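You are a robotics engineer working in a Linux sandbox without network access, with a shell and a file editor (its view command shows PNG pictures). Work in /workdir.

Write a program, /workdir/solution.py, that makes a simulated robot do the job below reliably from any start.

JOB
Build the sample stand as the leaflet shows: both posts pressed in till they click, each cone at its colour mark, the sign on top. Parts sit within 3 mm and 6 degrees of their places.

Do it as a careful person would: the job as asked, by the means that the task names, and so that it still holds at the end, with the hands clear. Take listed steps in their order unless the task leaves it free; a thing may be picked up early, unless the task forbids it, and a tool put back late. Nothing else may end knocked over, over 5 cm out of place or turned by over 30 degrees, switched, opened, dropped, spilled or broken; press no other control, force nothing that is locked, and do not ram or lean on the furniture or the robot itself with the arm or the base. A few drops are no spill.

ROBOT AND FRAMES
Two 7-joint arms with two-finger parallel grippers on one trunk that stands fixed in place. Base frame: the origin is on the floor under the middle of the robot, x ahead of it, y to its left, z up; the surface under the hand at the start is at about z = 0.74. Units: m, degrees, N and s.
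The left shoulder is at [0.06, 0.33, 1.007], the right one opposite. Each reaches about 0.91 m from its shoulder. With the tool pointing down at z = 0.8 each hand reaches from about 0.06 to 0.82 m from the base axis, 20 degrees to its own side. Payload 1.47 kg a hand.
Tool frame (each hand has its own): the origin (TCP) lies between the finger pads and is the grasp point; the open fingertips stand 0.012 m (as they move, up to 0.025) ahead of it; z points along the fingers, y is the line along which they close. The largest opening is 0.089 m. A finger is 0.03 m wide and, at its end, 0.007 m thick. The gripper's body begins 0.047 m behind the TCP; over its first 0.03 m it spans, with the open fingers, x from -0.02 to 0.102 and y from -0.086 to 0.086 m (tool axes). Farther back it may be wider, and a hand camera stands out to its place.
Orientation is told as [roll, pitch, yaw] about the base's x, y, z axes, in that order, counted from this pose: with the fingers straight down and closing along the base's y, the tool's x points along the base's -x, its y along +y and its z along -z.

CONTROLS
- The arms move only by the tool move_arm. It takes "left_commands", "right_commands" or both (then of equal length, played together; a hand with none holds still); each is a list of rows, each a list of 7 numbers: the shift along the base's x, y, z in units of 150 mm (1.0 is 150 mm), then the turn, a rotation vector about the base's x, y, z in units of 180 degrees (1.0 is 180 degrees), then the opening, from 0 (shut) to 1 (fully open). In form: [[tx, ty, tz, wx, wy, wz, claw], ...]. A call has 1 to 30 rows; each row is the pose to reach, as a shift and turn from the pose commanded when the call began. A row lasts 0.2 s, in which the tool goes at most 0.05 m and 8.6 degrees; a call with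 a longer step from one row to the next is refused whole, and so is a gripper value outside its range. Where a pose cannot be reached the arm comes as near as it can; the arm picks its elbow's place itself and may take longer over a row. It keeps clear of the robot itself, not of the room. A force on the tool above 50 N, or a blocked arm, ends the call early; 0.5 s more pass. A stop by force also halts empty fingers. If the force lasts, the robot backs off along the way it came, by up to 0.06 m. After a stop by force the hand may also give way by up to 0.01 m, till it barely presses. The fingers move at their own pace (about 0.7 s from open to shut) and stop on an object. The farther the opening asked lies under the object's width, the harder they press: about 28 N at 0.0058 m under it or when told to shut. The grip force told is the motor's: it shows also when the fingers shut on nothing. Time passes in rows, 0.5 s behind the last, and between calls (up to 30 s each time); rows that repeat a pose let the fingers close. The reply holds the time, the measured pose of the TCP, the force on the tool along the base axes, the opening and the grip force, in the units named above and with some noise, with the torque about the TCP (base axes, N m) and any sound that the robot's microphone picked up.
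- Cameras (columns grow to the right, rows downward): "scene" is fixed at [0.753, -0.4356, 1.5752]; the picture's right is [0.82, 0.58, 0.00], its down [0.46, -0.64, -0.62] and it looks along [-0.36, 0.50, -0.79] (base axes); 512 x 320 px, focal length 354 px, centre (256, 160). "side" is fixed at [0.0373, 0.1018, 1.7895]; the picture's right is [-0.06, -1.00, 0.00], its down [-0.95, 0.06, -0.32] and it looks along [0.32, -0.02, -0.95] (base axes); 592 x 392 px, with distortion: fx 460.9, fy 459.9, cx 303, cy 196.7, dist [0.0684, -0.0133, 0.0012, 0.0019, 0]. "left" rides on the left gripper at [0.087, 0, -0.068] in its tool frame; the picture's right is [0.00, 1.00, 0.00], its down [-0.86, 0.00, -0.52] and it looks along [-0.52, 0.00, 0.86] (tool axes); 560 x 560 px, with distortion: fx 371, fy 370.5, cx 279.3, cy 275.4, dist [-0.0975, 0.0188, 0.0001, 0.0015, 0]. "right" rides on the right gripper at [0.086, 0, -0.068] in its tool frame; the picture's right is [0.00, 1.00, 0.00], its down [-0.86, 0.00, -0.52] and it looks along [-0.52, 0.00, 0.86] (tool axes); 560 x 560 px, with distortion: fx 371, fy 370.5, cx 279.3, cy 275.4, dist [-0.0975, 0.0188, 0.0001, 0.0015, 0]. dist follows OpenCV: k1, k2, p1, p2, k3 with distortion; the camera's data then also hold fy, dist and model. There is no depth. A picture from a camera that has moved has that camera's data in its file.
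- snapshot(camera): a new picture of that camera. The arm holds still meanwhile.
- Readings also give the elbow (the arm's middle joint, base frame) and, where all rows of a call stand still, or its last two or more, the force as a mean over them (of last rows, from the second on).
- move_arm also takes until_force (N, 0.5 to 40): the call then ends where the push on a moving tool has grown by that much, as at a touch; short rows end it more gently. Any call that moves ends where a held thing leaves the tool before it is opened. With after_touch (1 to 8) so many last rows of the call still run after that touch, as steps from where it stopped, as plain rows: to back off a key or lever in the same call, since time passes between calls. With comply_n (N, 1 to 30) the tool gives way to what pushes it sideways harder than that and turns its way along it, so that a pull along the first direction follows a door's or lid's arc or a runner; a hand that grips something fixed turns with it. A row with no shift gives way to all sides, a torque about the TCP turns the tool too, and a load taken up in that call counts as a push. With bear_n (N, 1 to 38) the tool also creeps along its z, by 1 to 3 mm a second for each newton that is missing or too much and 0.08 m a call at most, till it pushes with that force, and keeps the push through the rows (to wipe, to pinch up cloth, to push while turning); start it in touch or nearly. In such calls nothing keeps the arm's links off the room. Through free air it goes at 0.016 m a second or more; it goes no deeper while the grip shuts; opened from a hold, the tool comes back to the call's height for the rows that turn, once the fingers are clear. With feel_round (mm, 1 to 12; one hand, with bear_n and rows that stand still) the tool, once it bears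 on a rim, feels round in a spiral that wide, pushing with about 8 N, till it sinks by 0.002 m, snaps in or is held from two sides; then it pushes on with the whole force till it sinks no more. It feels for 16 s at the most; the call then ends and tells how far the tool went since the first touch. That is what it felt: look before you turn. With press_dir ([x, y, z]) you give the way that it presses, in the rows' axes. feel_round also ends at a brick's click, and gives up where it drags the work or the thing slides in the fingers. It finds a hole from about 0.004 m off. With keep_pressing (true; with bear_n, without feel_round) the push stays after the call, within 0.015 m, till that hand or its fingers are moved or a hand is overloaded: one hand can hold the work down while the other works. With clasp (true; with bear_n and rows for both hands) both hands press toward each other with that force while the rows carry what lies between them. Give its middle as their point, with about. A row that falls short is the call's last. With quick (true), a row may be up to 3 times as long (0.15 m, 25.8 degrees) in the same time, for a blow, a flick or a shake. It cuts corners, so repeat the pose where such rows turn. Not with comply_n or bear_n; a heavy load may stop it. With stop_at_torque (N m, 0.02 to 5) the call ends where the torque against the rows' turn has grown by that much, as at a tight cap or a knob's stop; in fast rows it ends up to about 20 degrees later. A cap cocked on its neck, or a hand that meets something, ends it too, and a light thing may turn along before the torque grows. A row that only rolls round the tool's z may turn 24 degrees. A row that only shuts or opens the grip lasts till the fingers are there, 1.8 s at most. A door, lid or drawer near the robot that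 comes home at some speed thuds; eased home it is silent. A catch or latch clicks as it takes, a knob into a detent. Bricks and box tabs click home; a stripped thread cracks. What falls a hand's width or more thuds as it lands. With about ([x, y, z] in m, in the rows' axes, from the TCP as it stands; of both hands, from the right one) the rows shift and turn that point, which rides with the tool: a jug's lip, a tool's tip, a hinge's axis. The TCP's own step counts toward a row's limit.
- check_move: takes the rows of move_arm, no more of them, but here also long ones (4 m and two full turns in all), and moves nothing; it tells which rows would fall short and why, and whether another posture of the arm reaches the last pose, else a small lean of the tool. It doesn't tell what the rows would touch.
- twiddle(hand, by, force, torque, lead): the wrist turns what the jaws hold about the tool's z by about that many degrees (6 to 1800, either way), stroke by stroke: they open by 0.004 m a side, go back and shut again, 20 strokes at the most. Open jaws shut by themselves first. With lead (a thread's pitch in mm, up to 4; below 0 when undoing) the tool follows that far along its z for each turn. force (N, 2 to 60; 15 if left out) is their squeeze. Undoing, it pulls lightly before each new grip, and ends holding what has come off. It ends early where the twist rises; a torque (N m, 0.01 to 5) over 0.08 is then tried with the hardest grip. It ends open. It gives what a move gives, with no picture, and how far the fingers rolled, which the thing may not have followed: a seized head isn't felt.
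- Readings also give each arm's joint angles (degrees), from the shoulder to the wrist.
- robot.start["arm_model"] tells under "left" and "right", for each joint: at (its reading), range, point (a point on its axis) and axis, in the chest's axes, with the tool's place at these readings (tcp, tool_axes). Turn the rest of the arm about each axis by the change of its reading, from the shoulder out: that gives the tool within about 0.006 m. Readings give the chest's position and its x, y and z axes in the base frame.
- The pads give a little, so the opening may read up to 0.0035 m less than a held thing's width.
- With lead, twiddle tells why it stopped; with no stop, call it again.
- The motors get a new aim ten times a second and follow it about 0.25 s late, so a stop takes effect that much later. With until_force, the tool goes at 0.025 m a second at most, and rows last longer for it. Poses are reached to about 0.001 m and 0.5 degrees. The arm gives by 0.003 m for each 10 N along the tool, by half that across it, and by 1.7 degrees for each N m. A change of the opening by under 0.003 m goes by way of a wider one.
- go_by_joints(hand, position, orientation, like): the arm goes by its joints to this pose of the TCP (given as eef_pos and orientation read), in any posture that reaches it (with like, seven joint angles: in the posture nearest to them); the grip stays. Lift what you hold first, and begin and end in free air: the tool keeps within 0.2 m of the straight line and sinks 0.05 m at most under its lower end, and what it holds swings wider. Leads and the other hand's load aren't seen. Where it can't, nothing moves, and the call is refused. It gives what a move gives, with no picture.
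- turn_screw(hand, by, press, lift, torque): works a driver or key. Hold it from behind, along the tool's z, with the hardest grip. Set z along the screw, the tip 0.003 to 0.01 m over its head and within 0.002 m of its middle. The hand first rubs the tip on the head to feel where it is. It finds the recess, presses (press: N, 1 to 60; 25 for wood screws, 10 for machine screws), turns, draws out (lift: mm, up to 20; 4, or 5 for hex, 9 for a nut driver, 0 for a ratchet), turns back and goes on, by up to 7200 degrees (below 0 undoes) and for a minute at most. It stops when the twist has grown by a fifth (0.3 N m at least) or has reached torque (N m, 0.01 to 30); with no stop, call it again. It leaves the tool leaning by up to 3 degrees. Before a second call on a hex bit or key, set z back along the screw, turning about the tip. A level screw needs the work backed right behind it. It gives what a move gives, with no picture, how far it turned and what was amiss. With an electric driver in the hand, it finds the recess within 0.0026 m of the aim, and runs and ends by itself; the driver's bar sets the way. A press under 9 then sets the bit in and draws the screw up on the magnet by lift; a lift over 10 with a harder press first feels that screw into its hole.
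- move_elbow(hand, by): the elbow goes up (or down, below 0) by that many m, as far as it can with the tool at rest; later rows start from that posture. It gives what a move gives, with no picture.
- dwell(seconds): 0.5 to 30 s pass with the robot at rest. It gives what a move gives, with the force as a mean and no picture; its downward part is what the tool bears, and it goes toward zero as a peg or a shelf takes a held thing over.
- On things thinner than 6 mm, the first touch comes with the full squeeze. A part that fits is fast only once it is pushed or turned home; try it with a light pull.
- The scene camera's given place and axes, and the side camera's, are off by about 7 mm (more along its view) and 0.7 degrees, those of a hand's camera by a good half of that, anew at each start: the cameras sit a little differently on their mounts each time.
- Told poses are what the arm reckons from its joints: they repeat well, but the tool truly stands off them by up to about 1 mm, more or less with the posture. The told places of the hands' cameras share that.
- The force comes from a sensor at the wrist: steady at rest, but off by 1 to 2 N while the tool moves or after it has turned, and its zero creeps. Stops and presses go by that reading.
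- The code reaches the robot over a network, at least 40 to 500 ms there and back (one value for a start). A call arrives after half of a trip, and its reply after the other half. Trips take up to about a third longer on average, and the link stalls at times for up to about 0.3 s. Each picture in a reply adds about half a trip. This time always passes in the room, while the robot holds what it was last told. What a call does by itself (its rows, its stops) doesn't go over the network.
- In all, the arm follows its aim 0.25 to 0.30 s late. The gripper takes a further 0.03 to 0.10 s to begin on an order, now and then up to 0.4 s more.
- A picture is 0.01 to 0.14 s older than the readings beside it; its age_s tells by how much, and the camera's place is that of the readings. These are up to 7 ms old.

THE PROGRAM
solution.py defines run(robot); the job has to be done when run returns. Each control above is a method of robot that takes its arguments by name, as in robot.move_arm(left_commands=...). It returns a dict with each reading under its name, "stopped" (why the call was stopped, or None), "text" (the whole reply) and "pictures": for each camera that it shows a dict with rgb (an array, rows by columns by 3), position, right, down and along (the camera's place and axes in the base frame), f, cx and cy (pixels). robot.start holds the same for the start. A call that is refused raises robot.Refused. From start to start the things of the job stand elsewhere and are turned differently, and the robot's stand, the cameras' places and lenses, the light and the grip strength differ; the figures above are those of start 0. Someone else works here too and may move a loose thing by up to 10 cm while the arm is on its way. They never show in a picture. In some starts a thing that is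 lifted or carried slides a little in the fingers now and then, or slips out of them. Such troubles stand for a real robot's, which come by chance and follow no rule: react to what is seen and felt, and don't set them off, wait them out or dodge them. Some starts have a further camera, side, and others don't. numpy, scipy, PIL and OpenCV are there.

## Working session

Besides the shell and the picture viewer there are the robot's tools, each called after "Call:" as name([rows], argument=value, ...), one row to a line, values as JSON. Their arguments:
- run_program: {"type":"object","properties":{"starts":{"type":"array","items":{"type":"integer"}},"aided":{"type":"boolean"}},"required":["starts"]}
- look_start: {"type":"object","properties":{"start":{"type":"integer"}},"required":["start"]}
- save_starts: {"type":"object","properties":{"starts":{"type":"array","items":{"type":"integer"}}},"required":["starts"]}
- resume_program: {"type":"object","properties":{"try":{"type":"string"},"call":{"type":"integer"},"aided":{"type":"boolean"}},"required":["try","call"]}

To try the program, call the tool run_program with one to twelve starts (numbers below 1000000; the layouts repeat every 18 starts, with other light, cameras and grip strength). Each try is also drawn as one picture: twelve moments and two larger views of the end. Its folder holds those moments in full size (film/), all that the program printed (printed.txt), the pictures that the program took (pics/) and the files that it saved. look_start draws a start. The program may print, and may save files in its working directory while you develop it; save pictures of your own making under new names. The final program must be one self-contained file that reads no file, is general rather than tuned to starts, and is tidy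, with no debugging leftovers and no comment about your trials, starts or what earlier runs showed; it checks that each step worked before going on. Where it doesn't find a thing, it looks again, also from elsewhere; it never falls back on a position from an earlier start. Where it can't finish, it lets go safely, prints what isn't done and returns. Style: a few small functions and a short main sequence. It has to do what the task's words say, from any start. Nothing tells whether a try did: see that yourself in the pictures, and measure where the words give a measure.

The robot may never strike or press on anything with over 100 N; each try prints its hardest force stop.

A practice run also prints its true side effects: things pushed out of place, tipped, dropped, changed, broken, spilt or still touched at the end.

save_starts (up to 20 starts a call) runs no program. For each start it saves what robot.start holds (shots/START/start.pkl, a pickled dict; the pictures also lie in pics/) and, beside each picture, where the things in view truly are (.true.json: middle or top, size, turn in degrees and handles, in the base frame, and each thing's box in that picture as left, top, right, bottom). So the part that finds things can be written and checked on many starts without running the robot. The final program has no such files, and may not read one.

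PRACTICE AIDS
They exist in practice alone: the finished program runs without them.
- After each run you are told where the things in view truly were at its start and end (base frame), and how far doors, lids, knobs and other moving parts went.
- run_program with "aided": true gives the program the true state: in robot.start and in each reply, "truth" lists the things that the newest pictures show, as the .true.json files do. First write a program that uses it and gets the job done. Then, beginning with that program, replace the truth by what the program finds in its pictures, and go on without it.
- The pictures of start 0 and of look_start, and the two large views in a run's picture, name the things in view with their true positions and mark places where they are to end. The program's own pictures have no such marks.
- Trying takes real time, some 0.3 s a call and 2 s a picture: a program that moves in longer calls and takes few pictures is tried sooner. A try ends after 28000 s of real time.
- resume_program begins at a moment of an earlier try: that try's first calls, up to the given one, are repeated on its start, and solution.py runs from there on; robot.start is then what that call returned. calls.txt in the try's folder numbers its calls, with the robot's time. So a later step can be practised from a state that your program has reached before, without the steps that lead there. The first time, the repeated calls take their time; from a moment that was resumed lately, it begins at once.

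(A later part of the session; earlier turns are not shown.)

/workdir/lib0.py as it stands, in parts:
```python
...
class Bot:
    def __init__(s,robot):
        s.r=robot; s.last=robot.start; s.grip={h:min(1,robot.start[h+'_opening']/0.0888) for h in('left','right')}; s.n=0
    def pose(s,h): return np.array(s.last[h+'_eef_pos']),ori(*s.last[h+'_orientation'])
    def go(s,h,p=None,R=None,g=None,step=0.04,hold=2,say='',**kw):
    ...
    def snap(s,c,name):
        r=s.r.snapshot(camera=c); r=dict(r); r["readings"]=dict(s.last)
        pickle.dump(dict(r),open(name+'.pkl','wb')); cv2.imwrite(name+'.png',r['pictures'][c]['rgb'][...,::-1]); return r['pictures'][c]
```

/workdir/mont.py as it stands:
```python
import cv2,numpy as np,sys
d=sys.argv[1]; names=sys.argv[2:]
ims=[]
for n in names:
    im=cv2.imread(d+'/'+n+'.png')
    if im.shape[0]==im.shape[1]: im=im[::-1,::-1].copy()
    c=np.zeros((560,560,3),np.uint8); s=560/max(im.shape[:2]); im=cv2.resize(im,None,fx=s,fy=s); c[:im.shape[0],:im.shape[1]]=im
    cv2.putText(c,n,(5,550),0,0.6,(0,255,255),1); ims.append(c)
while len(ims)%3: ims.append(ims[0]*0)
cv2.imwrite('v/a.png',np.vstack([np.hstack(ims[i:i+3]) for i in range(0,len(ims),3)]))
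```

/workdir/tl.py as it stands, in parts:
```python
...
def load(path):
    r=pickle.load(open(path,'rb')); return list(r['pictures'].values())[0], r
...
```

```bash
cd /workdir; cut -c1-260 runs/005_start4/printed.txt | sed 's/the force on the tool changed by as much as was asked.*//; s/\[\]//; s/  */ /g'
```

```text
2.2 right to [ 0.4 -0.35 1.1 ] err mm [-0.4 -0.2 -0.3] deg [0.1 0. 0. ] F [-0.1, 0.0, 0.1] T [0.0, -0.01, -0.01] w 0.0888 0.1 
4.1 left to [0.495 0.26 0.98 ] err mm [ 0. -0.2 -0.3] deg [0.1 0.1 0.2] F [-0.2, 0.0, 0.0] T [0.0, -0.03, 0.0] w 0.0449 0.0 
5.8 left to [0.495 0.26 0.885] err mm [0.1 0.7 0.3] deg [0.1 0.1 0.1] F [-0.1, 0.3, 0.2] T [-0.04, -0.02, 0.0] w 0.0449 0.0 
7.0 left to [0.495 0.26 0.885] err mm [ 0.4 -0.2 0.3] deg [-0.3 -0.2 -0.4] F [-0.2, 0.0, 0.2] T [-0.01, -0.03, 0.01] w 0.0449 0.0 
8.3 left to [0.495 0.26 0.885] err mm [-0.4 -0.7 0.4] deg [0.1 0. 0.1] F [0.1, 0.2, 0.2] T [-0.03, 0.02, -0.01] w 0.0449 0.0 
9.6 left to [0.4946 0.2593 0.8854] err mm [ 0. 0.1 -0.1] deg [0. 0. 0.] F [0.0, 0.2, 0.1] T [-0.02, 0.0, 0.0] w 0.0129 27.9 
11.2 left to [0.495 0.26 0.98 ] err mm [-0.2 0.2 -0.2] deg [0.1 0. 0.2] F [-0.1, 0.3, -0.2] T [-0.04, -0.01, -0.01] w 0.0129 28.2 
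13.9 left to [ 0.435 -0.038 0.98 ] err mm [ 0.2 -0.1 -0.1] deg [-0.3 -0.1 -0.2] F [0.0, 0.4, 0.0] T [-0.06, 0.0, 0.0] w 0.0129 28.5 
15.4 left to [ 0.435 -0.038 0.91 ] err mm [-0.6 -0.1 -0.4] deg [ 0.1 0.1 -0.3] F [-0.1, -0.1, -0.1] T [0.01, -0.02, 0.0] w 0.0129 28.5 
16.6 left to [ 0.435 -0.038 0.91 ] err mm [0.4 0.3 0.5] deg [0.1 0.1 0.2] F [-0.4, 0.4, 0.0] T [-0.07, -0.05, -0.01] w 0.0129 27.8 
17.9 left to [ 0.435 -0.038 0.91 ] err mm [ 0.7 0.4 -0.6] deg [0.1 0.1 0.2] F [-0.1, 0.2, -0.1] T [-0.03, -0.02, 0.0] w 0.0129 27.9 
21.0 left to [ 0.435 -0.038 0.88 ] err mm [0.1 0.4 9.5] deg [0.1 0. 0. ] F [0.2, 0.4, -0.9] T [0.04, -0.04, -0.02] w 0.0129 27.6 ['heard: snap', "stopped in row 12 (left hand): 
22.7 left to [ 0.435 -0.038 0.88 ] err mm [0.1 0.3 9.5] deg [0.1 0. 0. ] F [-0.4, 0.9, 0.7] T [0.03, -0.01, 0.02] w 0.0129 27.8 ["stopped in row 5 (left hand): 
23.9 left to [ 0.4351 -0.0377 0.8895] err mm [-0.9 -0.1 -0.1] deg [-0.4 -0.2 -0. ] F [0.0, 0.3, 0.2] T [-0.04, 0.0, 0.0] w 0.0446 0.1 
25.6 left to [ 0.435 -0.038 0.98 ] err mm [ 0.1 -0.3 0.1] deg [ 0.1 -0.1 0. ] F [0.1, 0.3, 0.1] T [-0.04, 0.01, 0.0] w 0.0449 0.1 
28.2 left to [0.405 0.26 0.98 ] err mm [ 0.2 0.3 -0.2] deg [0.1 0. 0.1] F [-0.1, -0.1, 0.1] T [0.02, -0.02, 0.0] w 0.0446 0.1 
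29.9 left to [0.405 0.26 0.885] err mm [-0.1 -0.6 -0.1] deg [0.1 0. 0. ] F [-0.1, 0.2, 0.3] T [-0.03, -0.01, 0.0] w 0.0449 0.1 
31.2 left to [0.405 0.26 0.885] err mm [ 0.6 -0.3 0.1] deg [0.1 0. 0. ] F [0.0, 0.3, 0.3] T [-0.04, 0.0, 0.0] w 0.0449 0.0 
32.5 left to [0.405 0.26 0.885] err mm [ 0.2 0.8 -0.3] deg [0.1 0. 0. ] F [-0.3, 0.0, 0.2] T [0.0, -0.04, 0.0] w 0.0446 0.0 
33.7 left to [0.4052 0.2608 0.8847] err mm [-0.7 -0.7 0.1] deg [-0.2 0.5 0. ] F [-0.2, 0.3, 0.2] T [-0.05, -0.03, 0.01] w 0.0129 28.0 
35.4 left to [0.405 0.26 0.98 ] err mm [-0.2 0.8 0.2] deg [-0.3 -0.1 -0. ] F [0.0, 0.1, 0.3] T [-0.02, -0.01, 0.0] w 0.0129 27.7 
37.0 left to [0.435 0.178 0.98 ] err mm [ 0.4 -0.6 -0.4] deg [ 0. -0.4 0.1] F [-0.3, 0.4, 0.0] T [-0.06, -0.04, 0.01] w 0.0129 27.5 
38.5 left to [0.435 0.178 0.91 ] err mm [-0.2 0.5 0.4] deg [ 0.1 0.1 -0. ] F [-0.3, 0.2, -0.3] T [-0.02, -0.05, 0.01] w 0.0129 28.0 
39.8 left to [0.435 0.178 0.91 ] err mm [ 0.5 -0.4 0.2] deg [ 0.1 0.1 -0. ] F [-0.1, 0.1, 0.1] T [0.0, -0.02, 0.01] w 0.0129 27.9 
41.0 left to [0.435 0.178 0.91 ] err mm [ 0.5 -0.3 0.2] deg [ 0.1 0.1 -0. ] F [-0.1, 0.0, 0.0] T [0.0, -0.02, 0.01] w 0.0129 27.9 
44.5 left to [0.435 0.178 0.88 ] err mm [-0.7 0.6 9.1] deg [-0.2 -0.1 -0.4] F [1.2, 0.2, -2.0] T [0.04, -0.02, -0.01] w 0.0129 27.8 ['heard: snap', "stopped in row 13 (left hand): 
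46.0 left to [0.435 0.178 0.88 ] err mm [-0.5 0.5 9.1] deg [-0.1 -0. 0.1] F [-0.8, 0.8, -0.1] T [0.07, 0.02, 0.01] w 0.0129 27.8 ["stopped in row 4 (left hand): 
47.3 left to [0.4345 0.1785 0.8891] err mm [ 0. 0. -0.1] deg [0. 0. 0.] F [0.1, -0.1, 0.0] T [0.01, 0.01, 0.01] w 0.0446 0.1 
49.0 left to [0.435 0.178 0.98 ] err mm [-0.8 -0.3 0.3] deg [-0.1 -0.1 0.1] F [0.0, -0.1, 0.1] T [0.02, 0.0, 0.0] w 0.0449 0.1 
50.9 left to [0.37 0.07 1.02] err mm [ 0.8 0.3 -0.4] deg [ 0.3 0.1 -0.3] F [-0.1, -0.2, -0.1] T [0.03, -0.01, 0.0] w 0.0888 0.1 
54.5 left to [0.435 0.082 1.02 ] err mm [-0.6 -0.5 -0.1] deg [ 0.2 0.1 -0.1] F [0.8, 0.6, -0.4] T [-0.08, 0.13, -0.01] w 0.0888 0.0 
57.0 left to [0.29 0.222 1. ] err mm [ 0.1 0. -0.1] deg [-0.1 -0.3 0.4] F [0.9, 0.6, -0.3] T [-0.09, 0.12, -0.01] w 0.0888 0.0 
59.1 left to [0.29 0.222 0.86 ] err mm [-0.2 0.3 0.6] deg [ 0.1 -0. -0.3] F [0.9, 0.6, -0.5] T [-0.08, 0.14, 0.0] w 0.0888 0.1 
61.0 left to [0.29 0.222 0.778] err mm [ 0.5 -0.1 -0.6] deg [-0.2 0.1 0.2] F [0.6, 0.3, -0.4] T [-0.04, 0.08, -0.01] w 0.0888 0.1 
62.4 left to [0.29 0.222 0.778] err mm [ 0.5 -0.3 0. ] deg [-0.2 -0. 0.2] F [1.0, 0.8, -0.5] T [-0.1, 0.14, -0.01] w 0.0888 0.0 
63.7 left to [0.29 0.222 0.778] err mm [0. 0.7 0. ] deg [ 0.2 0.3 -0.3] F [1.1, 0.7, -0.4] T [-0.09, 0.16, 0.0] w 0.0888 0.0 
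65.8 left to [0.29 0.2227 0.778 ] err mm [-0.7 -0.5 0.1] deg [ 0.2 -0.4 -0. ] F [1.0, 0.8, -0.3] T [-0.12, 0.12, 0.0] w 0.0581 28.2 
68.0 left to [0.29 0.222 0.96 ] err mm [0. 0. 0.4] deg [ 0. 0. -0.2] F [0.5, 0.6, -1.6] T [-0.07, 0.08, 0.0] w 0.0581 28.1 
70.5 left to [0.435 0.082 0.95 ] err mm [ 0.1 -0.3 -0.6] deg [-0.2 -0. 0.3] F [0.4, 0.4, -1.3] T [-0.04, 0.06, -0.01] w 0.0581 28.1 
71.8 left to [0.435 0.082 0.95 ] err mm [ 0. -0.3 0.1] deg [-0.2 0. -0.2] F [0.8, 0.6, -1.2] T [-0.07, 0.12, -0.01] w 0.0581 28.2 
73.0 left to [0.435 0.082 0.95 ] err mm [ 0.5 1.2 -0.2] deg [0.3 0.3 0.3] F [0.9, 0.7, -1.4] T [-0.09, 0.13, -0.01] w 0.0581 27.5 
77.3 left to [0.435 0.082 0.9 ] err mm [-0.3 0.1 -0.1] deg [-0.1 0.1 -0.2] F [-0.1, 0.1, -0.7] T [0.02, -0.03, -0.03] w 0.0581 27.7 
81.5 left to [0.435 0.082 0.81 ] err mm [ 0.2 -0.6 21.4] deg [ 0.2 -0.3 -0.2] F [0.7, 0.2, -0.2] T [0.09, 0.13, 0.01] w 0.0581 27.9 ["stopped in row 16 (left hand): 
82.9 left to [0.4352 0.0814 0.8314] err mm [0. 0. 0.] deg [0. 0. 0.] F [0.6, 0.0, -0.3] T [0.0, 0.08, 0.0] w 0.0752 0.1 
85.0 left to [0.435 0.082 1. ] err mm [-0.3 0.4 0.3] deg [-0.2 -0.2 0.3] F [0.5, 0.1, -0.4] T [-0.01, 0.08, 0.0] w 0.0752 0.0 
88.7 left to [0.35 0.4 1.1 ] err mm [-0.2 -0.5 -0.3] deg [ 0.2 -0. -0.3] F [-0.4, -0.7, 0.1] T [0.09, -0.06, 0.0] w 0.0752 0.0 
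91.2 right to [ 0.385 -0.12 1. ] err mm [-0.3 0.2 -0.2] deg [ 0. -0.1 0.1] F [-0.2, -0.1, -0.7] T [0.01, -0.03, 0.01] w 0.0759 0.1 
93.2 right to [ 0.385 -0.12 0.847] err mm [ 0.1 -0.7 0.1] deg [ 0. -0.1 0.1] F [-0.3, -0.1, -0.4] T [0.0, -0.04, 0.03] w 0.0759 0.0 
94.5 right to [ 0.385 -0.12 0.847] err mm [ 0.1 0.1 -0.1] deg [-0.1 0.1 -0.2] F [0.2, 0.2, -0.8] T [-0.04, 0.03, 0.02] w 0.0759 0.0 
96.5 right to [ 0.3851 -0.1199 0.8469] err mm [0. 0.1 0.1] deg [0. 0. 0.] F [0.0, 0.1, -0.7] T [-0.03, -0.01, 0.03] w 0.0515 28.1 
98.6 right to [ 0.385 -0.12 1.04 ] err mm [-0.1 0. 0. ] deg [-0.1 0.1 -0.2] F [-0.1, -0.1, -0.9] T [0.01, -0.02, 0.02] w 0.0515 27.5 
100.8 right to [0.435 0.07 1.04 ] err mm [-0.3 0.3 -0.1] deg [0.1 0.1 0.5] F [0.0, 0.3, -0.9] T [-0.03, 0.0, 0.01] w 0.0515 28.1 
102.6 right to [0.435 0.07 0.93 ] err mm [ 0.3 -0.2 -0.4] deg [-0.1 0.1 -0. ] F [-0.2, 0.2, -0.9] T [-0.02, -0.02, 0.02] w 0.0515 27.3 
103.9 right to [0.435 0.07 0.93 ] err mm [0.5 0.2 1.2] deg [0. 0. 0.] F [0.1, 0.1, -0.9] T [-0.01, 0.03, 0.02] w 0.0515 28.1 
107.8 right to [0.435 0.07 0.86 ] err mm [0.1 0.6 7.2] deg [0. 0.1 0.1] F [-0.3, -0.1, 0.1] T [0.0, -0.07, 0.0] w 0.0515 27.7 ["stopped in row 15 (right hand): 
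109.1 right to [0.4351 0.0706 0.8672] err mm [-0.8 -0.4 0.1] deg [-0.1 -0. -0.5] F [0.0, -0.4, 0.3] T [0.06, 0.0, 0.0] w 0.0713 0.1 
111.0 right to [0.435 0.07 1. ] err mm [-0.3 -0.2 0.1] deg [ 0.3 -0.1 -0. ] F [-0.1, 0.1, -0.1] T [-0.01, -0.02, -0.01] w 0.0713 0.0 
113.7 right to [ 0.522 -0.162 1. ] err mm [ 0.8 -0.5 -0.3] deg [-0.1 -0.4 0. ] F [-0.1, -0.5, 0.2] T [0.07, -0.02, 0.0] w 0.0752 0.0 
115.8 right to [ 0.522 -0.162 0.847] err mm [-0.7 0.4 -0.6] deg [0.2 0.2 0. ] F [-0.4, 0.1, 0.1] T [-0.01, -0.06, 0.0] w 0.0752 0.1 
117.0 right to [ 0.522 -0.162 0.847] err mm [0.6 0. 0.4] deg [-0.2 -0.1 -0. ] F [0.1, -0.2, -0.1] T [0.03, 0.02, -0.01] w 0.0752 0.1 
119.3 right to [ 0.5226 -0.162 0.8474] err mm [0. 0. 0.3] deg [0. 0. 0.] F [0.1, -0.5, 0.3] T [0.08, 0.03, 0.0] w 0.0525 27.6 
121.3 right to [ 0.522 -0.162 1.04 ] err mm [-0.3 0. 0.1] deg [-0.2 -0.1 -0. ] F [0.0, 0.0, -0.1] T [0.01, 0.01, 0.0] w 0.0525 28.3 
123.8 right to [0.435 0.008 1.04 ] err mm [-0.1 -0.4 -0.1] deg [0.2 0.1 0. ] F [-0.1, 0.0, -0.5] T [0.01, -0.01, 0.0] w 0.0525 27.4 
125.5 right to [0.435 0.008 0.93 ] err mm [ 0.2 0.6 -0.5] deg [ 0.2 -0.1 0.1] F [-0.2, -0.2, -0.7] T [0.02, -0.03, -0.01] w 0.0525 27.9 
126.7 right to [0.435 0.008 0.93 ] err mm [ 0.1 0.2 -0.1] deg [ 0.2 -0.1 0.1] F [-0.3, -0.4, -0.4] T [0.07, -0.05, -0.01] w 0.0525 28.5 
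130.5 right to [0.435 0.008 0.86 ] err mm [ 0.1 -1.2 7.6] deg [-0.3 -0.3 0. ] F [0.4, -0.1, 0.6] T [0.0, -0.01, -0.01] w 0.0525 27.4 ["stopped in row 14 (right hand): 
132.1 right to [0.4351 0.0068 0.8676] err mm [-0.1 0.2 0. ] deg [0. 0. 0.] F [0.1, 0.2, -0.2] T [-0.01, 0.01, 0.0] w 0.0709 0.1 
133.9 right to [0.435 0.008 1. ] err mm [-0.4 0.1 0.1] deg [-0. 0.3 -0. ] F [0.0, 0.4, 0.2] T [-0.07, 0.0, 0.0] w 0.0709 0.1 
136.5 right to [ 0.445 -0.195 1. ] err mm [ 0.2 0.1 -0.2] deg [-0.1 0.1 0.1] F [0.1, 0.4, 0.3] T [-0.05, 0.01, -0.01] w 0.0759 0.1 
138.6 right to [ 0.445 -0.195 0.847] err mm [-0.2 0.3 0.4] deg [-0.1 0.1 0.1] F [0.0, 0.1, 0.2] T [-0.02, 0.0, 0.0] w 0.0759 0.0 
139.9 right to [ 0.445 -0.195 0.847] err mm [ 0.3 -0.4 -0.4] deg [-0. -0.1 -0.2] F [0.1, -0.1, 0.3] T [0.01, 0.02, 0.0] w 0.0759 0.0 
141.8 right to [ 0.4453 -0.1954 0.8466] err mm [0.2 0.1 0.2] deg [0. 0. 0.] F [0.0, 0.2, 0.0] T [-0.03, 0.01, 0.0] w 0.0515 27.9 
143.9 right to [ 0.445 -0.195 1.04 ] err mm [0. 0.2 0.2] deg [-0. -0.1 -0.2] F [0.1, 0.2, -0.1] T [-0.03, 0.03, 0.0] w 0.0515 28.3 
148.3 right to [0.435 0.132 1.04 ] err mm [ 0. 0. -0.4] deg [-0.1 0. 0.2] F [0.4, 0.1, 0.8] T [-0.02, 0.08, -0.01] w 0.0515 27.3 
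150.0 right to [0.435 0.132 0.93 ] err mm [-0.6 0.5 0.1] deg [ 0. 0. -0.2] F [0.3, 0.2, 1.0] T [-0.04, 0.06, 0.0] w 0.0515 27.8 
151.3 right to [0.435 0.132 0.93 ] err mm [ 0.1 -0.3 0.1] deg [ 0. 0. -0.1] F [0.1, 0.1, 1.1] T [-0.02, 0.02, 0.0] w 0.0515 27.8 
155.2 right to [0.435 0.132 0.86 ] err mm [0.4 0.4 7. ] deg [ 0.1 -0. 0.4] F [0.1, 1.1, 0.6] T [-0.08, 0.02, 0.0] w 0.0515 27.9 ["stopped in row 15 (right hand): 
156.5 right to [0.4354 0.1324 0.867 ] err mm [ 0.2 -0.2 -0.2] deg [-0.1 0. 0. ] F [0.0, 0.3, -0.1] T [-0.04, 0.02, 0.0] w 0.0713 0.0 
158.3 right to [0.435 0.132 1. ] err mm [-0.7 -0.5 -0.1] deg [ 0. 0. -0.1] F [0.1, -0.1, 0.3] T [0.01, 0.01, 0.0] w 0.0713 0.1 
163.7 right to [ 0.29 -0.08 1. ] err mm [ 0.9 -0.1 0.3] deg [-0.1 -0.1 0.1] F [-0.1, 0.4, -1.1] T [-0.05, -0.02, 0.01] w 0.0446 0.1 
165.8 right to [ 0.29 -0.08 0.87] err mm [ 0. 0.6 -0.3] deg [ 0.1 0.3 -0.3] F [0.0, 0.4, -0.8] T [-0.05, -0.01, 0.01] w 0.0446 0.0 
167.4 right to [ 0.29 -0.08 0.795] err mm [-0.4 -0.5 -0.2] deg [ 0.1 -0.3 0.2] F [-0.2, 0.3, -0.9] T [-0.04, -0.03, 0.0] w 0.0446 0.1 
168.7 right to [ 0.29 -0.08 0.795] err mm [ 0.2 0.9 -0.2] deg [-0.1 0.1 0.2] F [-0.2, 0.0, -1.4] T [-0.01, -0.03, 0.01] w 0.0446 0.0 
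170.2 right to [ 0.2902 -0.0791 0.7948] err mm [-0.2 -0.2 0. ] deg [0. 0. 0.] F [-0.2, 0.4, -1.4] T [-0.05, -0.04, 0.0] w 0.004 25.4 
172.5 right to [ 0.29 -0.08 1. ] err mm [ 0. -0.8 0.3] deg [ 0. 0.2 -0.2] F [-0.3, 0.2, -1.8] T [-0.02, -0.05, 0.01] w 0.004 26.0 
175.0 right to [0.435 0.07 0.975] err mm [0.1 0.6 0.2] deg [ 0.1 -0.1 -0.1] F [-0.5, 0.6, -1.6] T [-0.08, -0.07, 0.0] w 0.004 25.0 
176.3 right to [0.435 0.07 0.975] err mm [-0.7 -0.1 -0.1] deg [ 0.1 -0.1 -0.2] F [-0.2, 0.3, -1.6] T [-0.04, -0.03, 0.01] w 0.004 25.8 
177.5 right to [0.435 0.07 0.975] err mm [ 0.8 -0.3 -0.2] deg [ 0.1 -0.1 0.3] F [-0.1, -0.2, -1.5] T [0.03, -0.02, 0.02] w 0.004 25.9 
181.6 right to [0.435 0.07 0.94 ] err mm [0.3 0.5 9.8] deg [-0.1 0.1 0.1] F [-0.1, 0.1, 0.2] T [0.06, -0.01, -0.01] w 0.004 25.7 ["stopped in row 16 (right hand): 
183.1 right to [0.4353 0.0705 0.9498] err mm [0. 0. 0.] deg [0. 0. 0.] F [0.3, 0.0, -0.4] T [0.01, 0.05, -0.01] w 0.0439 0.1 
184.7 right to [0.435 0.07 1.06 ] err mm [-0.6 -1.1 0.3] deg [-0.1 0.1 -0. ] F [0.2, 0.4, -0.3] T [-0.07, 0.02, 0.0] w 0.0439 0.0 
188.4 right to [0.3 0. 1.06] err mm [ 0.6 0.5 -0.3] deg [ 0. 0.2 -0.1] F [0.4, 0.5, 0.7] T [-0.08, 0.07, -0.01] w 0.0439 0.1 
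190.3 right to [0.3 0.07 0.92] err mm [-0.5 -0.2 -0.8] deg [-0.1 -0.3 0.3] F [0.6, 0.1, 0.6] T [-0.01, 0.12, -0.01] w 0.0888 0.0 
```

```bash
cd /workdir; python3 mont.py runs/005_start4 posts90 pl1 pl5 pl7 green3 red5 s1 s4 end
```

```text
(no output)
```

View /workdir/v/a.png

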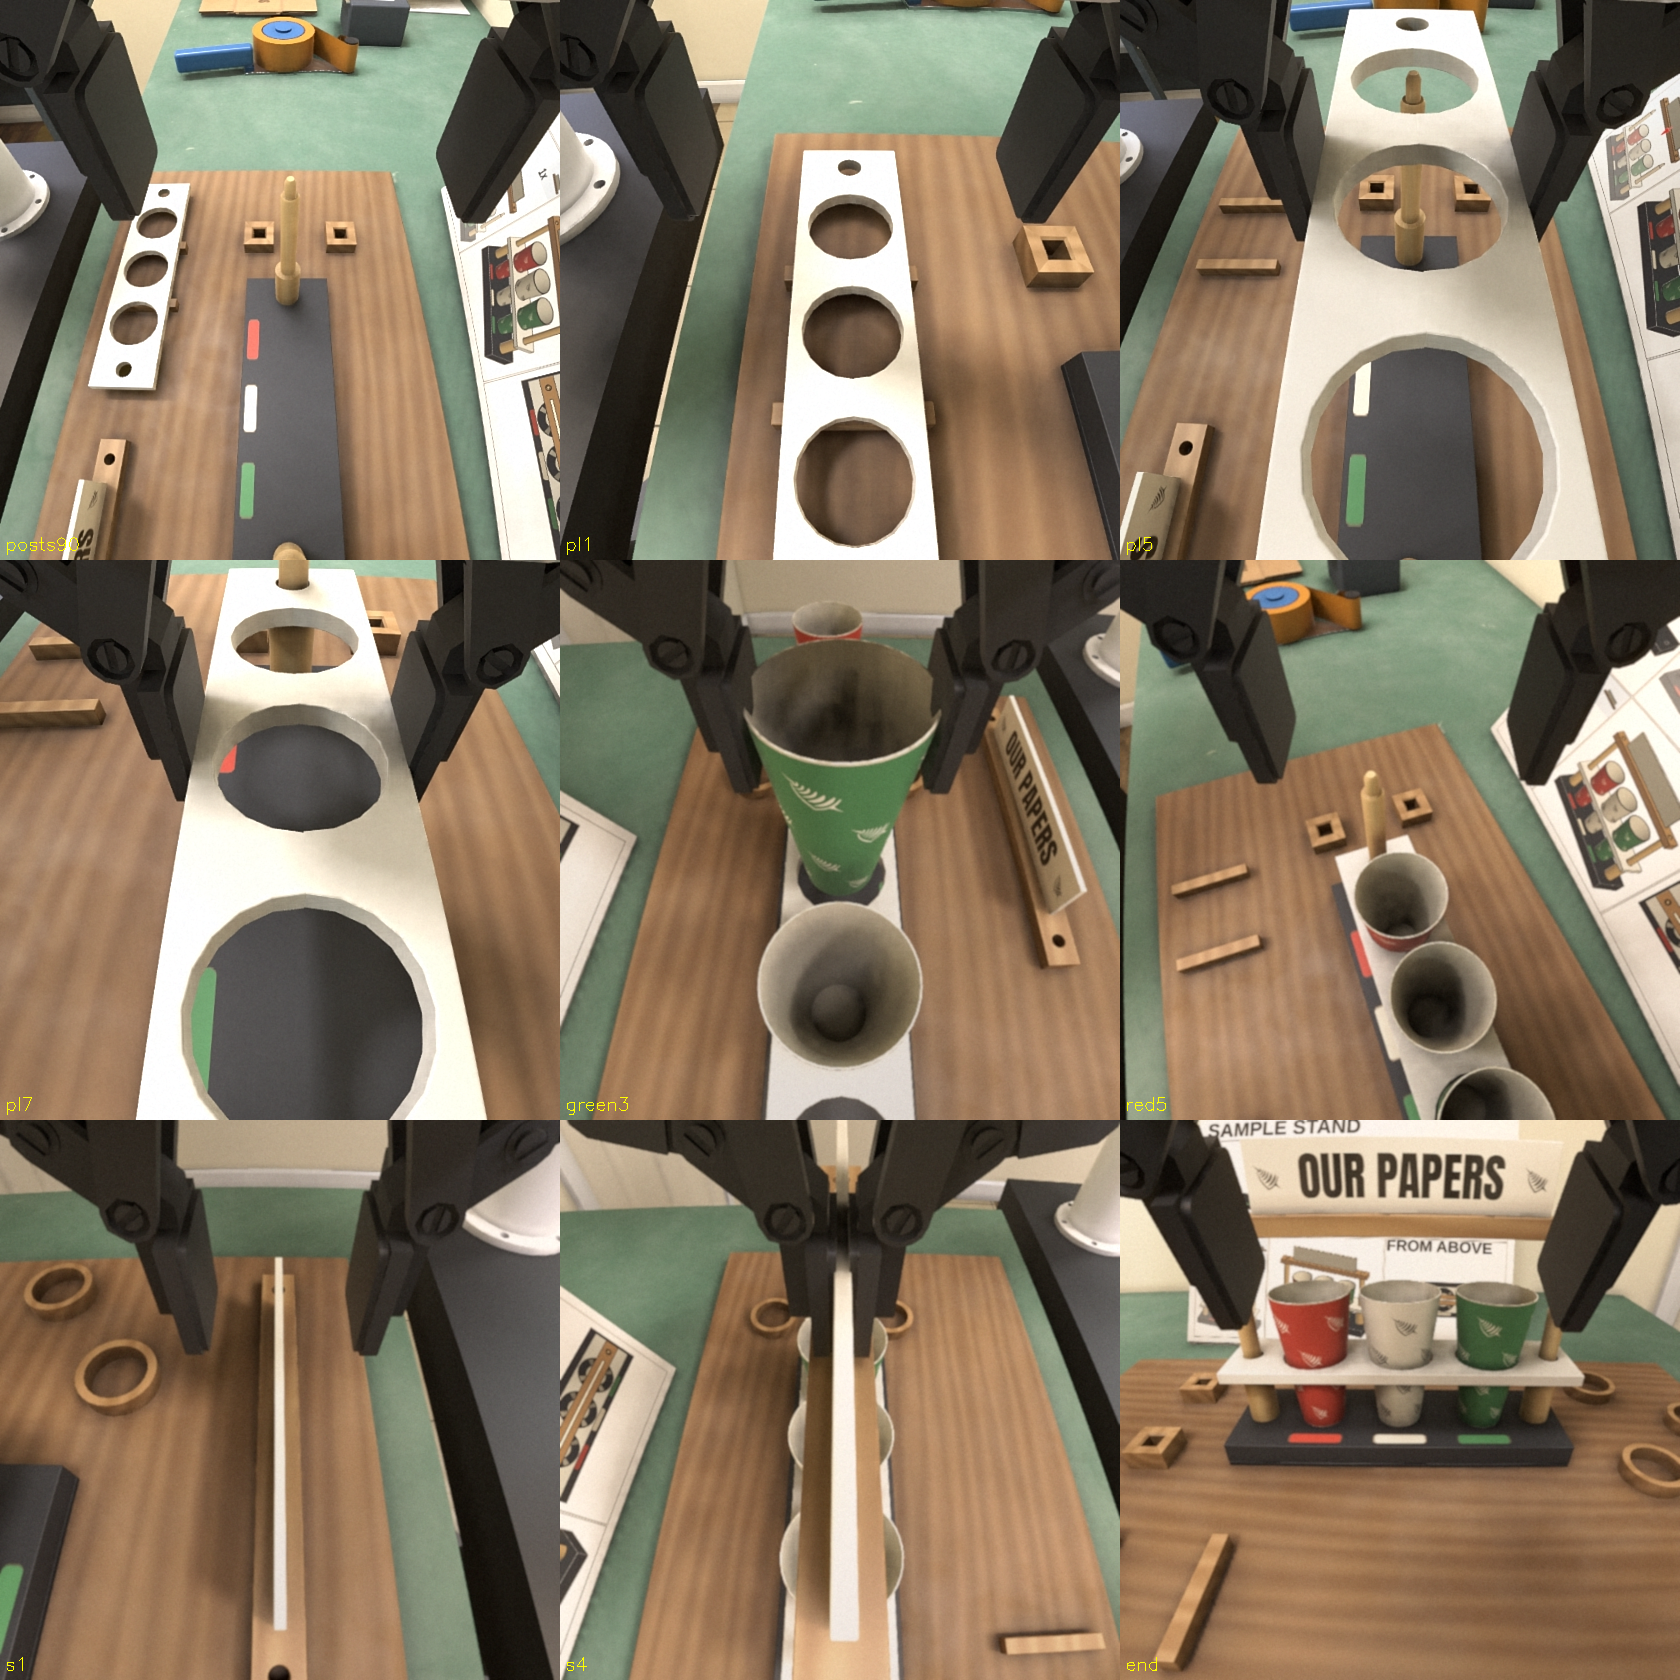

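```bash
cd /workdir; mkdir -p src; cat > src/a_geometry.py <<'E'
"""Builds the sample stand: posts into the base, then the hole plate, the cones and the sign.

Every part is found by fitting its known shape to the edges in the hand cameras' pictures.
Poses are 4 x 4 matrices; lengths are in m and angles in degrees.
"""
from collections import namedtuple
from itertools import product

import cv2
import numpy as np
from scipy.optimize import least_squares
from scipy.spatial.transform import Rotation

inv, norm = np.linalg.inv, np.linalg.norm

TABLE = 0.740
BOARD = TABLE + 0.012
FULL_OPENING = 0.0888


# ---------------------------------------------------------------- poses

def pose(shift=(0, 0, 0), turn=(0, 0, 0)):
    """A pose from a shift and a rotation vector."""
    result = np.eye(4)
    result[:3, :3] = cv2.Rodrigues(np.radians(np.asarray(turn, float)))[0]
    result[:3, 3] = shift
    return result


def yawed(angle):
    return pose(turn=(0, 0, angle))


def turn_of(frame):
    return Rotation.from_matrix(frame[:3, :3]).as_rotvec(degrees=True)


def apply(frame, points):
    return np.asarray(points) @ frame[:3, :3].T + frame[:3, 3]


def nudged(frame, step):
    """The frame shifted by step[:3] and turned about its origin by step[3:], in the outer axes."""
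    result = pose(turn=step[3:]) @ frame
    result[:3, 3] = frame[:3, 3] + step[:3]
    return result


def raised(frame, height):
    return pose((0, 0, height)) @ frame


def tilt_of(frame):
    """The angle between the frame's z axis and the vertical, up or down."""
    return np.degrees(np.arccos(min(1, abs(frame[2, 2]))))


def unit(vectors):
    return vectors / np.maximum(norm(vectors, axis=-1, keepdims=True), 1e-12)


# ---------------------------------------------------------------- shapes

def rectangle(x, y, z):
    return np.array([(x[0], y[0], z), (x[1], y[0], z), (x[1], y[1], z), (x[0], y[1], z)], float)


def circle(radius, z, x=0.0, sides=32):
    angles = np.linspace(0, 2 * np.pi, sides, endpoint=False)
    return np.c_[x + radius * np.cos(angles), radius * np.sin(angles), np.full(sides, z)]


def block(length, width, low, high):
    return [rectangle((-length / 2, length / 2), (-width / 2, width / 2), z) for z in (low, high)]


class Shape:
    """Convex solids, each between two level polygons, and outlines that lie on their top faces."""

    def __init__(self, solids, outlines=(), spacing=0.003):
        self.planes, lines, up = [], [], np.array([0, 0, 1.0])
        for low, high in solids:
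            sides = unit(np.cross(np.roll(low, -1, 0) - low, high - low))
            offsets = np.r_[np.sum(sides * low, 1), -low[0, 2], high[0, 2]]
            self.planes.append((np.vstack([sides, -up, up]), offsets))
            for i, side in enumerate(sides):
                j = (i + 1) % len(sides)
                lines += [(low[i], low[j], side, -up, True), (high[i], high[j], side, up, True),
                          (low[j], high[j], side, sides[j], len(sides) == 4)]
        for ring in outlines:
            lines += [(a, b, up, up, True) for a, b in zip(ring, np.roll(ring, -1, 0))]
        samples, length = [], 0.0
        for a, b, *faces in lines:
            count = np.floor((length + norm(b - a)) / spacing) - np.floor(length / spacing)
            length += norm(b - a)
            samples += [(a + (b - a) * (k + 0.5) / count, unit(b - a), *faces) for k in range(int(count))]
        self.points, self.tangents, self.face_a, self.face_b, self.sharp = map(np.array, zip(*samples))

    def distance(self, points):
        """How far the points lie outside the shape, at least; below zero inside."""
        return np.min([(points @ normals.T - offsets).max(-1) for normals, offsets in self.planes], 0)

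    def hides(self, points, eye, margin=-0.0004):
        """Which of the points the shape hides from the eye."""
        hidden = np.zeros(len(points), bool)
        for normals, offsets in self.planes:
            rate = (eye - points) @ normals.T + 1e-12
            crossing = (offsets + margin - points @ normals.T) / rate
            hidden |= np.where(rate < 0, crossing, 0).max(1).clip(0) < np.where(rate > 0, crossing, 1).min(1).clip(None, 1)
        return hidden

    def edges(self, eye):
        """Points on the edges that the eye sees, and the edges' directions there."""
        front_a, front_b = (np.sum(face * (eye - self.points), 1) > 0 for face in (self.face_a, self.face_b))
        shown = np.flatnonzero((front_a != front_b) | (front_a & self.sharp))
        if len(self.planes) > 1:
            shown = shown[~self.hides(self.points[shown], eye)]
        return self.points[shown], self.tangents[shown]


POST_SPAN, CONE_PITCH = 0.108, 0.062
MARKS = [rectangle((x - 0.0195, x + 0.0195), (-0.036, -0.026), 0.01) for x in (-CONE_PITCH, 0, CONE_PITCH)]
BASE = Shape([block(0.256, 0.080, -0.01, 0.01)], MARKS + [circle(0.0064, 0.01, x) for x in (-POST_SPAN, POST_SPAN)])
POST = Shape([(circle(r, low), circle(r, high)) for r, low, high in (
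    (0.006, -0.0815, -0.0675), (0.011, -0.0675, -0.0225), (0.0065, -0.0225, 0.0675), (0.0037, 0.0675, 0.080))])
PLATE = Shape([block(0.248, 0.058, -0.004, 0.004)],
              [circle(0.023, 0.004, x) for x in (-CONE_PITCH, 0, CONE_PITCH)]
              + [circle(0.0073, 0.004, x) for x in (-POST_SPAN, POST_SPAN)])
CONE = Shape([(circle(0.016, -0.05), circle(0.027, 0.05))])
SIGN = Shape([block(0.248, 0.022, -0.026, -0.014), block(0.180, 0.004, -0.014, 0.026)],
             [circle(0.0043, -0.014, x) for x in (-POST_SPAN, POST_SPAN)])
LEAFLET = Shape([(rectangle((-0.21, 0.21), (-0.0965, 0.0965), -0.1325), rectangle((-0.21, 0.21), (0.09, 0.0965), 0.1325))],
                spacing=0.008)


def fingertip(opening):
    """How far the fingertips stand ahead of the TCP."""
    return np.sqrt(0.055 ** 2 - (opening / 2 - 0.009) ** 2) - 0.030


def gripper(opening):
    """The hand's solids in its tool frame: fingers and their links, body and camera."""
    tip, solids = fingertip(opening), []
    for side in (-1, 1):
        def section(half_width, thickness, z):
            return rectangle((-half_width, half_width), sorted((side * opening / 2, side * (opening / 2 + thickness))), z)
        solids += [(section(0.015, 0.015, tip - 0.035), section(0.015, 0.007, tip)),
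                   (section(0.02, 0.045, -0.06), section(0.017, 0.03, tip - 0.035))]
    solids += [block(0.04, 0.16, -0.077, -0.05), block(0.08, 0.11, -0.30, -0.07),
               [rectangle((0.02, 0.102), (-0.025, 0.025), z) for z in (-0.11, -0.05)]]
    return solids
E
cat > src/b_vision.py <<'E'


# ---------------------------------------------------------------- seeing

class Picture:
    """A hand camera's picture, with the camera's told pose and the hand's own outline."""

    def __init__(self, data, tool, opening):
        self.rgb = cv2.GaussianBlur(np.asarray(data["rgb"], np.float32), (0, 0), 0.8)
        self.focal = np.array([data["f"], data.get("fy", data["f"])])
        self.centre = np.array([data["cx"], data["cy"]])
        self.lens = data.get("dist", np.zeros(5))
        axes = Rotation.from_matrix(np.transpose([data["right"], data["down"], data["along"]]))
        self.told = self.camera = pose(data["position"], axes.as_rotvec(degrees=True))
        self.tool = tool
        self.fingers = Shape(gripper(opening)[:4], spacing=0.02)
        self.nearness = None

    def project(self, points):
        """Pixels of points that are given in the camera's axes."""
        depth = np.maximum(points[..., 2], 1e-3)
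        x, y = points[..., 0] / depth, points[..., 1] / depth
        k1, k2, p1, p2, _ = self.lens
        r2 = np.minimum(x * x + y * y, 2)
        radial = 1 + r2 * (k1 + k2 * r2)
        bent = np.stack([x * radial + 2 * p1 * x * y + p2 * (r2 + 2 * x * x),
                         y * radial + 2 * p2 * x * y + p1 * (r2 + 2 * y * y)], -1)
        return bent * self.focal + self.centre

    def shows(self, points, screens=()):
        """Which points lie in the picture and are not behind the fingers or one of the (shape, pose) screens."""
        pixels = self.project(apply(inv(self.camera), points))
        shown = np.all((pixels > 3) & (pixels < np.array(self.rgb.shape[1::-1]) - 4), 1)
        for shape, frame, margin in [(self.fingers, self.tool, 0.002)] + [(*screen, 0.0005) for screen in screens]:
            shown &= ~shape.hides(apply(inv(frame), points), apply(inv(frame), self.camera[:3, 3]), margin)
        return shown

    def colours(self, pixels):
        grid = np.float32(pixels).reshape(len(pixels), -1, 2)
        found = cv2.remap(self.rgb, grid, None, cv2.INTER_LINEAR, borderMode=cv2.BORDER_REPLICATE)
        return found.reshape(*pixels.shape[:-1], 3)

    def outline(self, shape, frame):
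        """A shape's edge points (in its own axes), their pixels and the edges' normals in the picture."""
        seen = inv(self.camera) @ frame
        points, tangents = shape.edges(inv(seen)[:3, 3])
        pixels = self.project(apply(seen, points))
        along = unit(self.project(apply(seen, points + 1e-4 * tangents)) - pixels)
        return points, pixels, along[:, ::-1] * (1, -1)

    def match(self, shape, frame, reach, screens=()):
        """For each edge point in view, the clearest edge of the picture within reach pixels."""
        points, pixels, normals = self.outline(shape, frame)
        shown = self.shows(apply(frame, points), screens)
        points, pixels, normals = points[shown], pixels[shown], normals[shown]
        if not len(points):
            return points, pixels, normals, np.zeros(0)
        offsets = np.arange(-reach - 1.5, reach + 1.6, 0.5)
        lines = pixels[:, None] + offsets[:, None] * normals[:, None]
        along = normals[:, None, ::-1] * (1, -1)
        left, middle, right = (np.sqrt(self.colours(lines + k * along) + 10) for k in (-1, 0, 1))
        profile = (left + middle + right) / 3
        slope = norm(profile[:, 2:] - profile[:, :-2], axis=2)
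        skew = norm(right - left, axis=2)[:, 2:-2] / 2
        before, peak, after = slope[:, :-2], slope[:, 1:-1], slope[:, 2:]
        clear = (peak >= before) & (peak > after) & (peak > 0.12) & (skew < 0.5 * peak)
        worth = clear * np.sqrt(peak) * np.exp(-(offsets[2:-2] / reach) ** 2)
        best = (np.arange(len(points)), worth.argmax(1))
        fine = 0.25 * (before - after)[best] / np.minimum((before - 2 * peak + after)[best], -1e-6)
        found = pixels + (offsets[2:-2][best[1]] + fine.clip(-0.25, 0.25))[:, None] * normals
        return points, found, normals, clear[best] * np.minimum(1, peak[best] / 0.4)


def refine(scene, spread, reaches=(6, 4, 3, 2, 2), screens=()):
    """Fits unknowns of the given spread; scene(unknowns) lists (picture, camera pose, shape, shape pose)."""
    spread = np.asarray(spread, float)
    unknown = np.zeros(len(spread))
    for reach in reaches:
        matches = []
        for picture, picture.camera, shape, frame in scene(unknown * spread):
            matches.append(picture.match(shape, frame, reach, screens))

        def misfit(guess):
            errors = [np.sum((picture.project(apply(inv(camera) @ frame, points)) - found) * normals, 1)
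                      for (picture, camera, _, frame), (points, found, normals, _) in zip(scene(guess * spread), matches)]
            return np.concatenate(errors)

        strength = np.concatenate([match[3] for match in matches])
        for _ in range(3):
            errors = misfit(unknown)
            slopes = np.transpose([(misfit(unknown + step) - errors) / 1e-3 for step in 1e-3 * np.eye(len(spread))])
            weights = strength / (1 + (errors / (0.25 * reach)) ** 2) ** 2
            unknown -= np.linalg.solve(slopes.T * weights @ slopes + np.eye(len(spread)), slopes.T * weights @ errors + unknown)
    return unknown * spread, np.sum(strength * (abs(misfit(unknown)) < 1)) / max(len(strength), 1), len(strength)
E
cat > dv.py <<'E'
import glob,json,pickle,sys,time,os
exec(''.join(open(f).read() for f in sorted(glob.glob('/workdir/src/[a-y]_*.py'))))
R0=np.diag([-1.,1,-1])
def toolpose(r,h):
    T=np.eye(4); T[:3,:3]=Rotation.from_euler('xyz',r[h+'_orientation'],degrees=True).as_matrix()@R0; T[:3,3]=r[h+'_eef_pos']; return T
def loadp(path):
    r=pickle.load(open(path,'rb')); h,p=list(r['pictures'].items())[0]; q=r['readings']
    P=Picture(p,toolpose(q,h),q[h+'_opening']); P.raw=p['rgb']; P.truth=r.get('truth'); return P
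def loads(s,h):
    r=pickle.load(open(f'/workdir/shots/{s}/start.pkl','rb')); p=r['pictures'][h]
    P=Picture(p,toolpose(r,h),r[h+'_opening']); P.raw=p['rgb']; th={}
    for f in glob.glob(f'/workdir/shots/{s}/pics/*.true.json'):
        for t in json.load(open(f))['things']: th[(t['name'],tuple(t['centre']))]=t
    P.truth=list(th.values()); return P
def draw(P,items,k=1,flip=True,col=(0,255,255),label=''):
    im=cv2.resize(np.ascontiguousarray(P.raw[...,::-1]),None,fx=k,fy=k,interpolation=cv2.INTER_CUBIC)
    for sh,T in items:
        pts,px,n=P.outline(sh,T); ok=P.shows(apply(T,pts)) if sh is not P.fingers else np.ones(len(pts),bool)
        for u,o in zip(px,ok):
            if abs(u).max()<2000: cv2.circle(im,tuple(int(v) for v in ((u+0.5)*k-0.5)*16),10*(1+(k>1)),col if o else (255,0,0),-1,cv2.LINE_AA,4)
    im=im[::-1,::-1].copy() if flip else im
    cv2.putText(im,label,(5,im.shape[0]-8),0,0.55,(255,255,0),1)
    return im
def sheet(ims,n=3,path='/workdir/v/a.png',s=1):
    ims=list(ims)
    while len(ims)%n: ims.append(ims[0]*0)
    im=np.vstack([np.hstack(ims[i:i+n]) for i in range(0,len(ims),n)])
    cv2.imwrite(path,cv2.resize(im,None,fx=s,fy=s,interpolation=cv2.INTER_AREA))
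E
cat > t1.py <<'E'
from dv import *
d='runs/005_start4/'; e='runs/003_start4/'; g='runs/004_start4/'
B=pose((0.435,0.07,0.762),(0,0,-90)); PL=pose((0.29,0.21,0.768),(0,0,-90))
ps=[(loadp(e+'base.pkl'),BASE,B),(loadp(e+'plate.pkl'),PLATE,PL),(loadp(e+'post.pkl'),PLATE,PL),(loadp(d+'posts0.pkl'),BASE,B),(loadp(d+'posts90.pkl'),BASE,B),(loadp(d+'pl0.pkl'),PLATE,PL),(loadp(d+'pl1.pkl'),PLATE,PL),(loadp(d+'pl2.pkl'),PLATE,PL)]
for p,s,T in ps:
    x,q,n=refine(lambda x:[(p,p.told@pose(x[:3],x[3:]),s,T)],[.005]*3+[.5]*3,(12,8,6,4,3,2,2)); print((x[:3]*1e3).round(2),x[3:].round(2),round(q,2),n)
t=time.time()
x,q,n=refine(lambda x:[(p,p.told@pose(x[:3],x[3:]),s,T) for p,s,T in ps],[.005]*3+[.5]*3,(12,8,6,4,3,2,2)); print((x[:3]*1e3).round(2),x[3:].round(2),q,n,time.time()-t)
M=pose(x[:3],x[3:])
LF=pose((0.717,0.137,0.8725),(0,0,-95))
ims=[]
for nm,it in ((g+'postA',[(POST,pose((.405,.26,.8355))),(LEAFLET,LF)]),(g+'postD',[(POST,pose((.405,.26,.8355)))]),(e+'leaf3',[(LEAFLET,LF)]),(d+'pl5',[])):
    p=loadp(nm+'.pkl'); p.camera=p.told@M; p.fingers=Shape(gripper(pickle.load(open(nm+'.pkl','rb'))['readings']['left_opening'])[:4],spacing=0.002); ims.append(draw(p,it+[(p.fingers,p.tool)],1.5))
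sheet(ims,2)
E
python3 t1.py
```

```text
[3.58 1.47 0.62] [ 0.34  0.26 -0.34] 0.45 447
[6.06 2.5  3.74] [-0.21 -0.04 -0.35] 0.98 466
[6.08 2.76 4.24] [-0.15 -0.1  -0.34] 0.8 450
[3.55 4.02 3.32] [ 0.04  0.28 -0.26] 0.85 447
[4.28 3.47 3.36] [-0.12  0.29 -0.18] 0.84 302
[4.06 1.12 5.23] [-0.48  0.31 -0.12] 0.88 336
[-0.47  1.29 -3.36] [ 0.06 -0.02 -0.13] 0.15 326
[-0.45 -0.62  0.29] [-0.37  0.09 -0.29] 0.14 314
[4.99 3.   3.43] [-0.11  0.19 -0.34] 0.85539514 3077 0.15487408638000488
```

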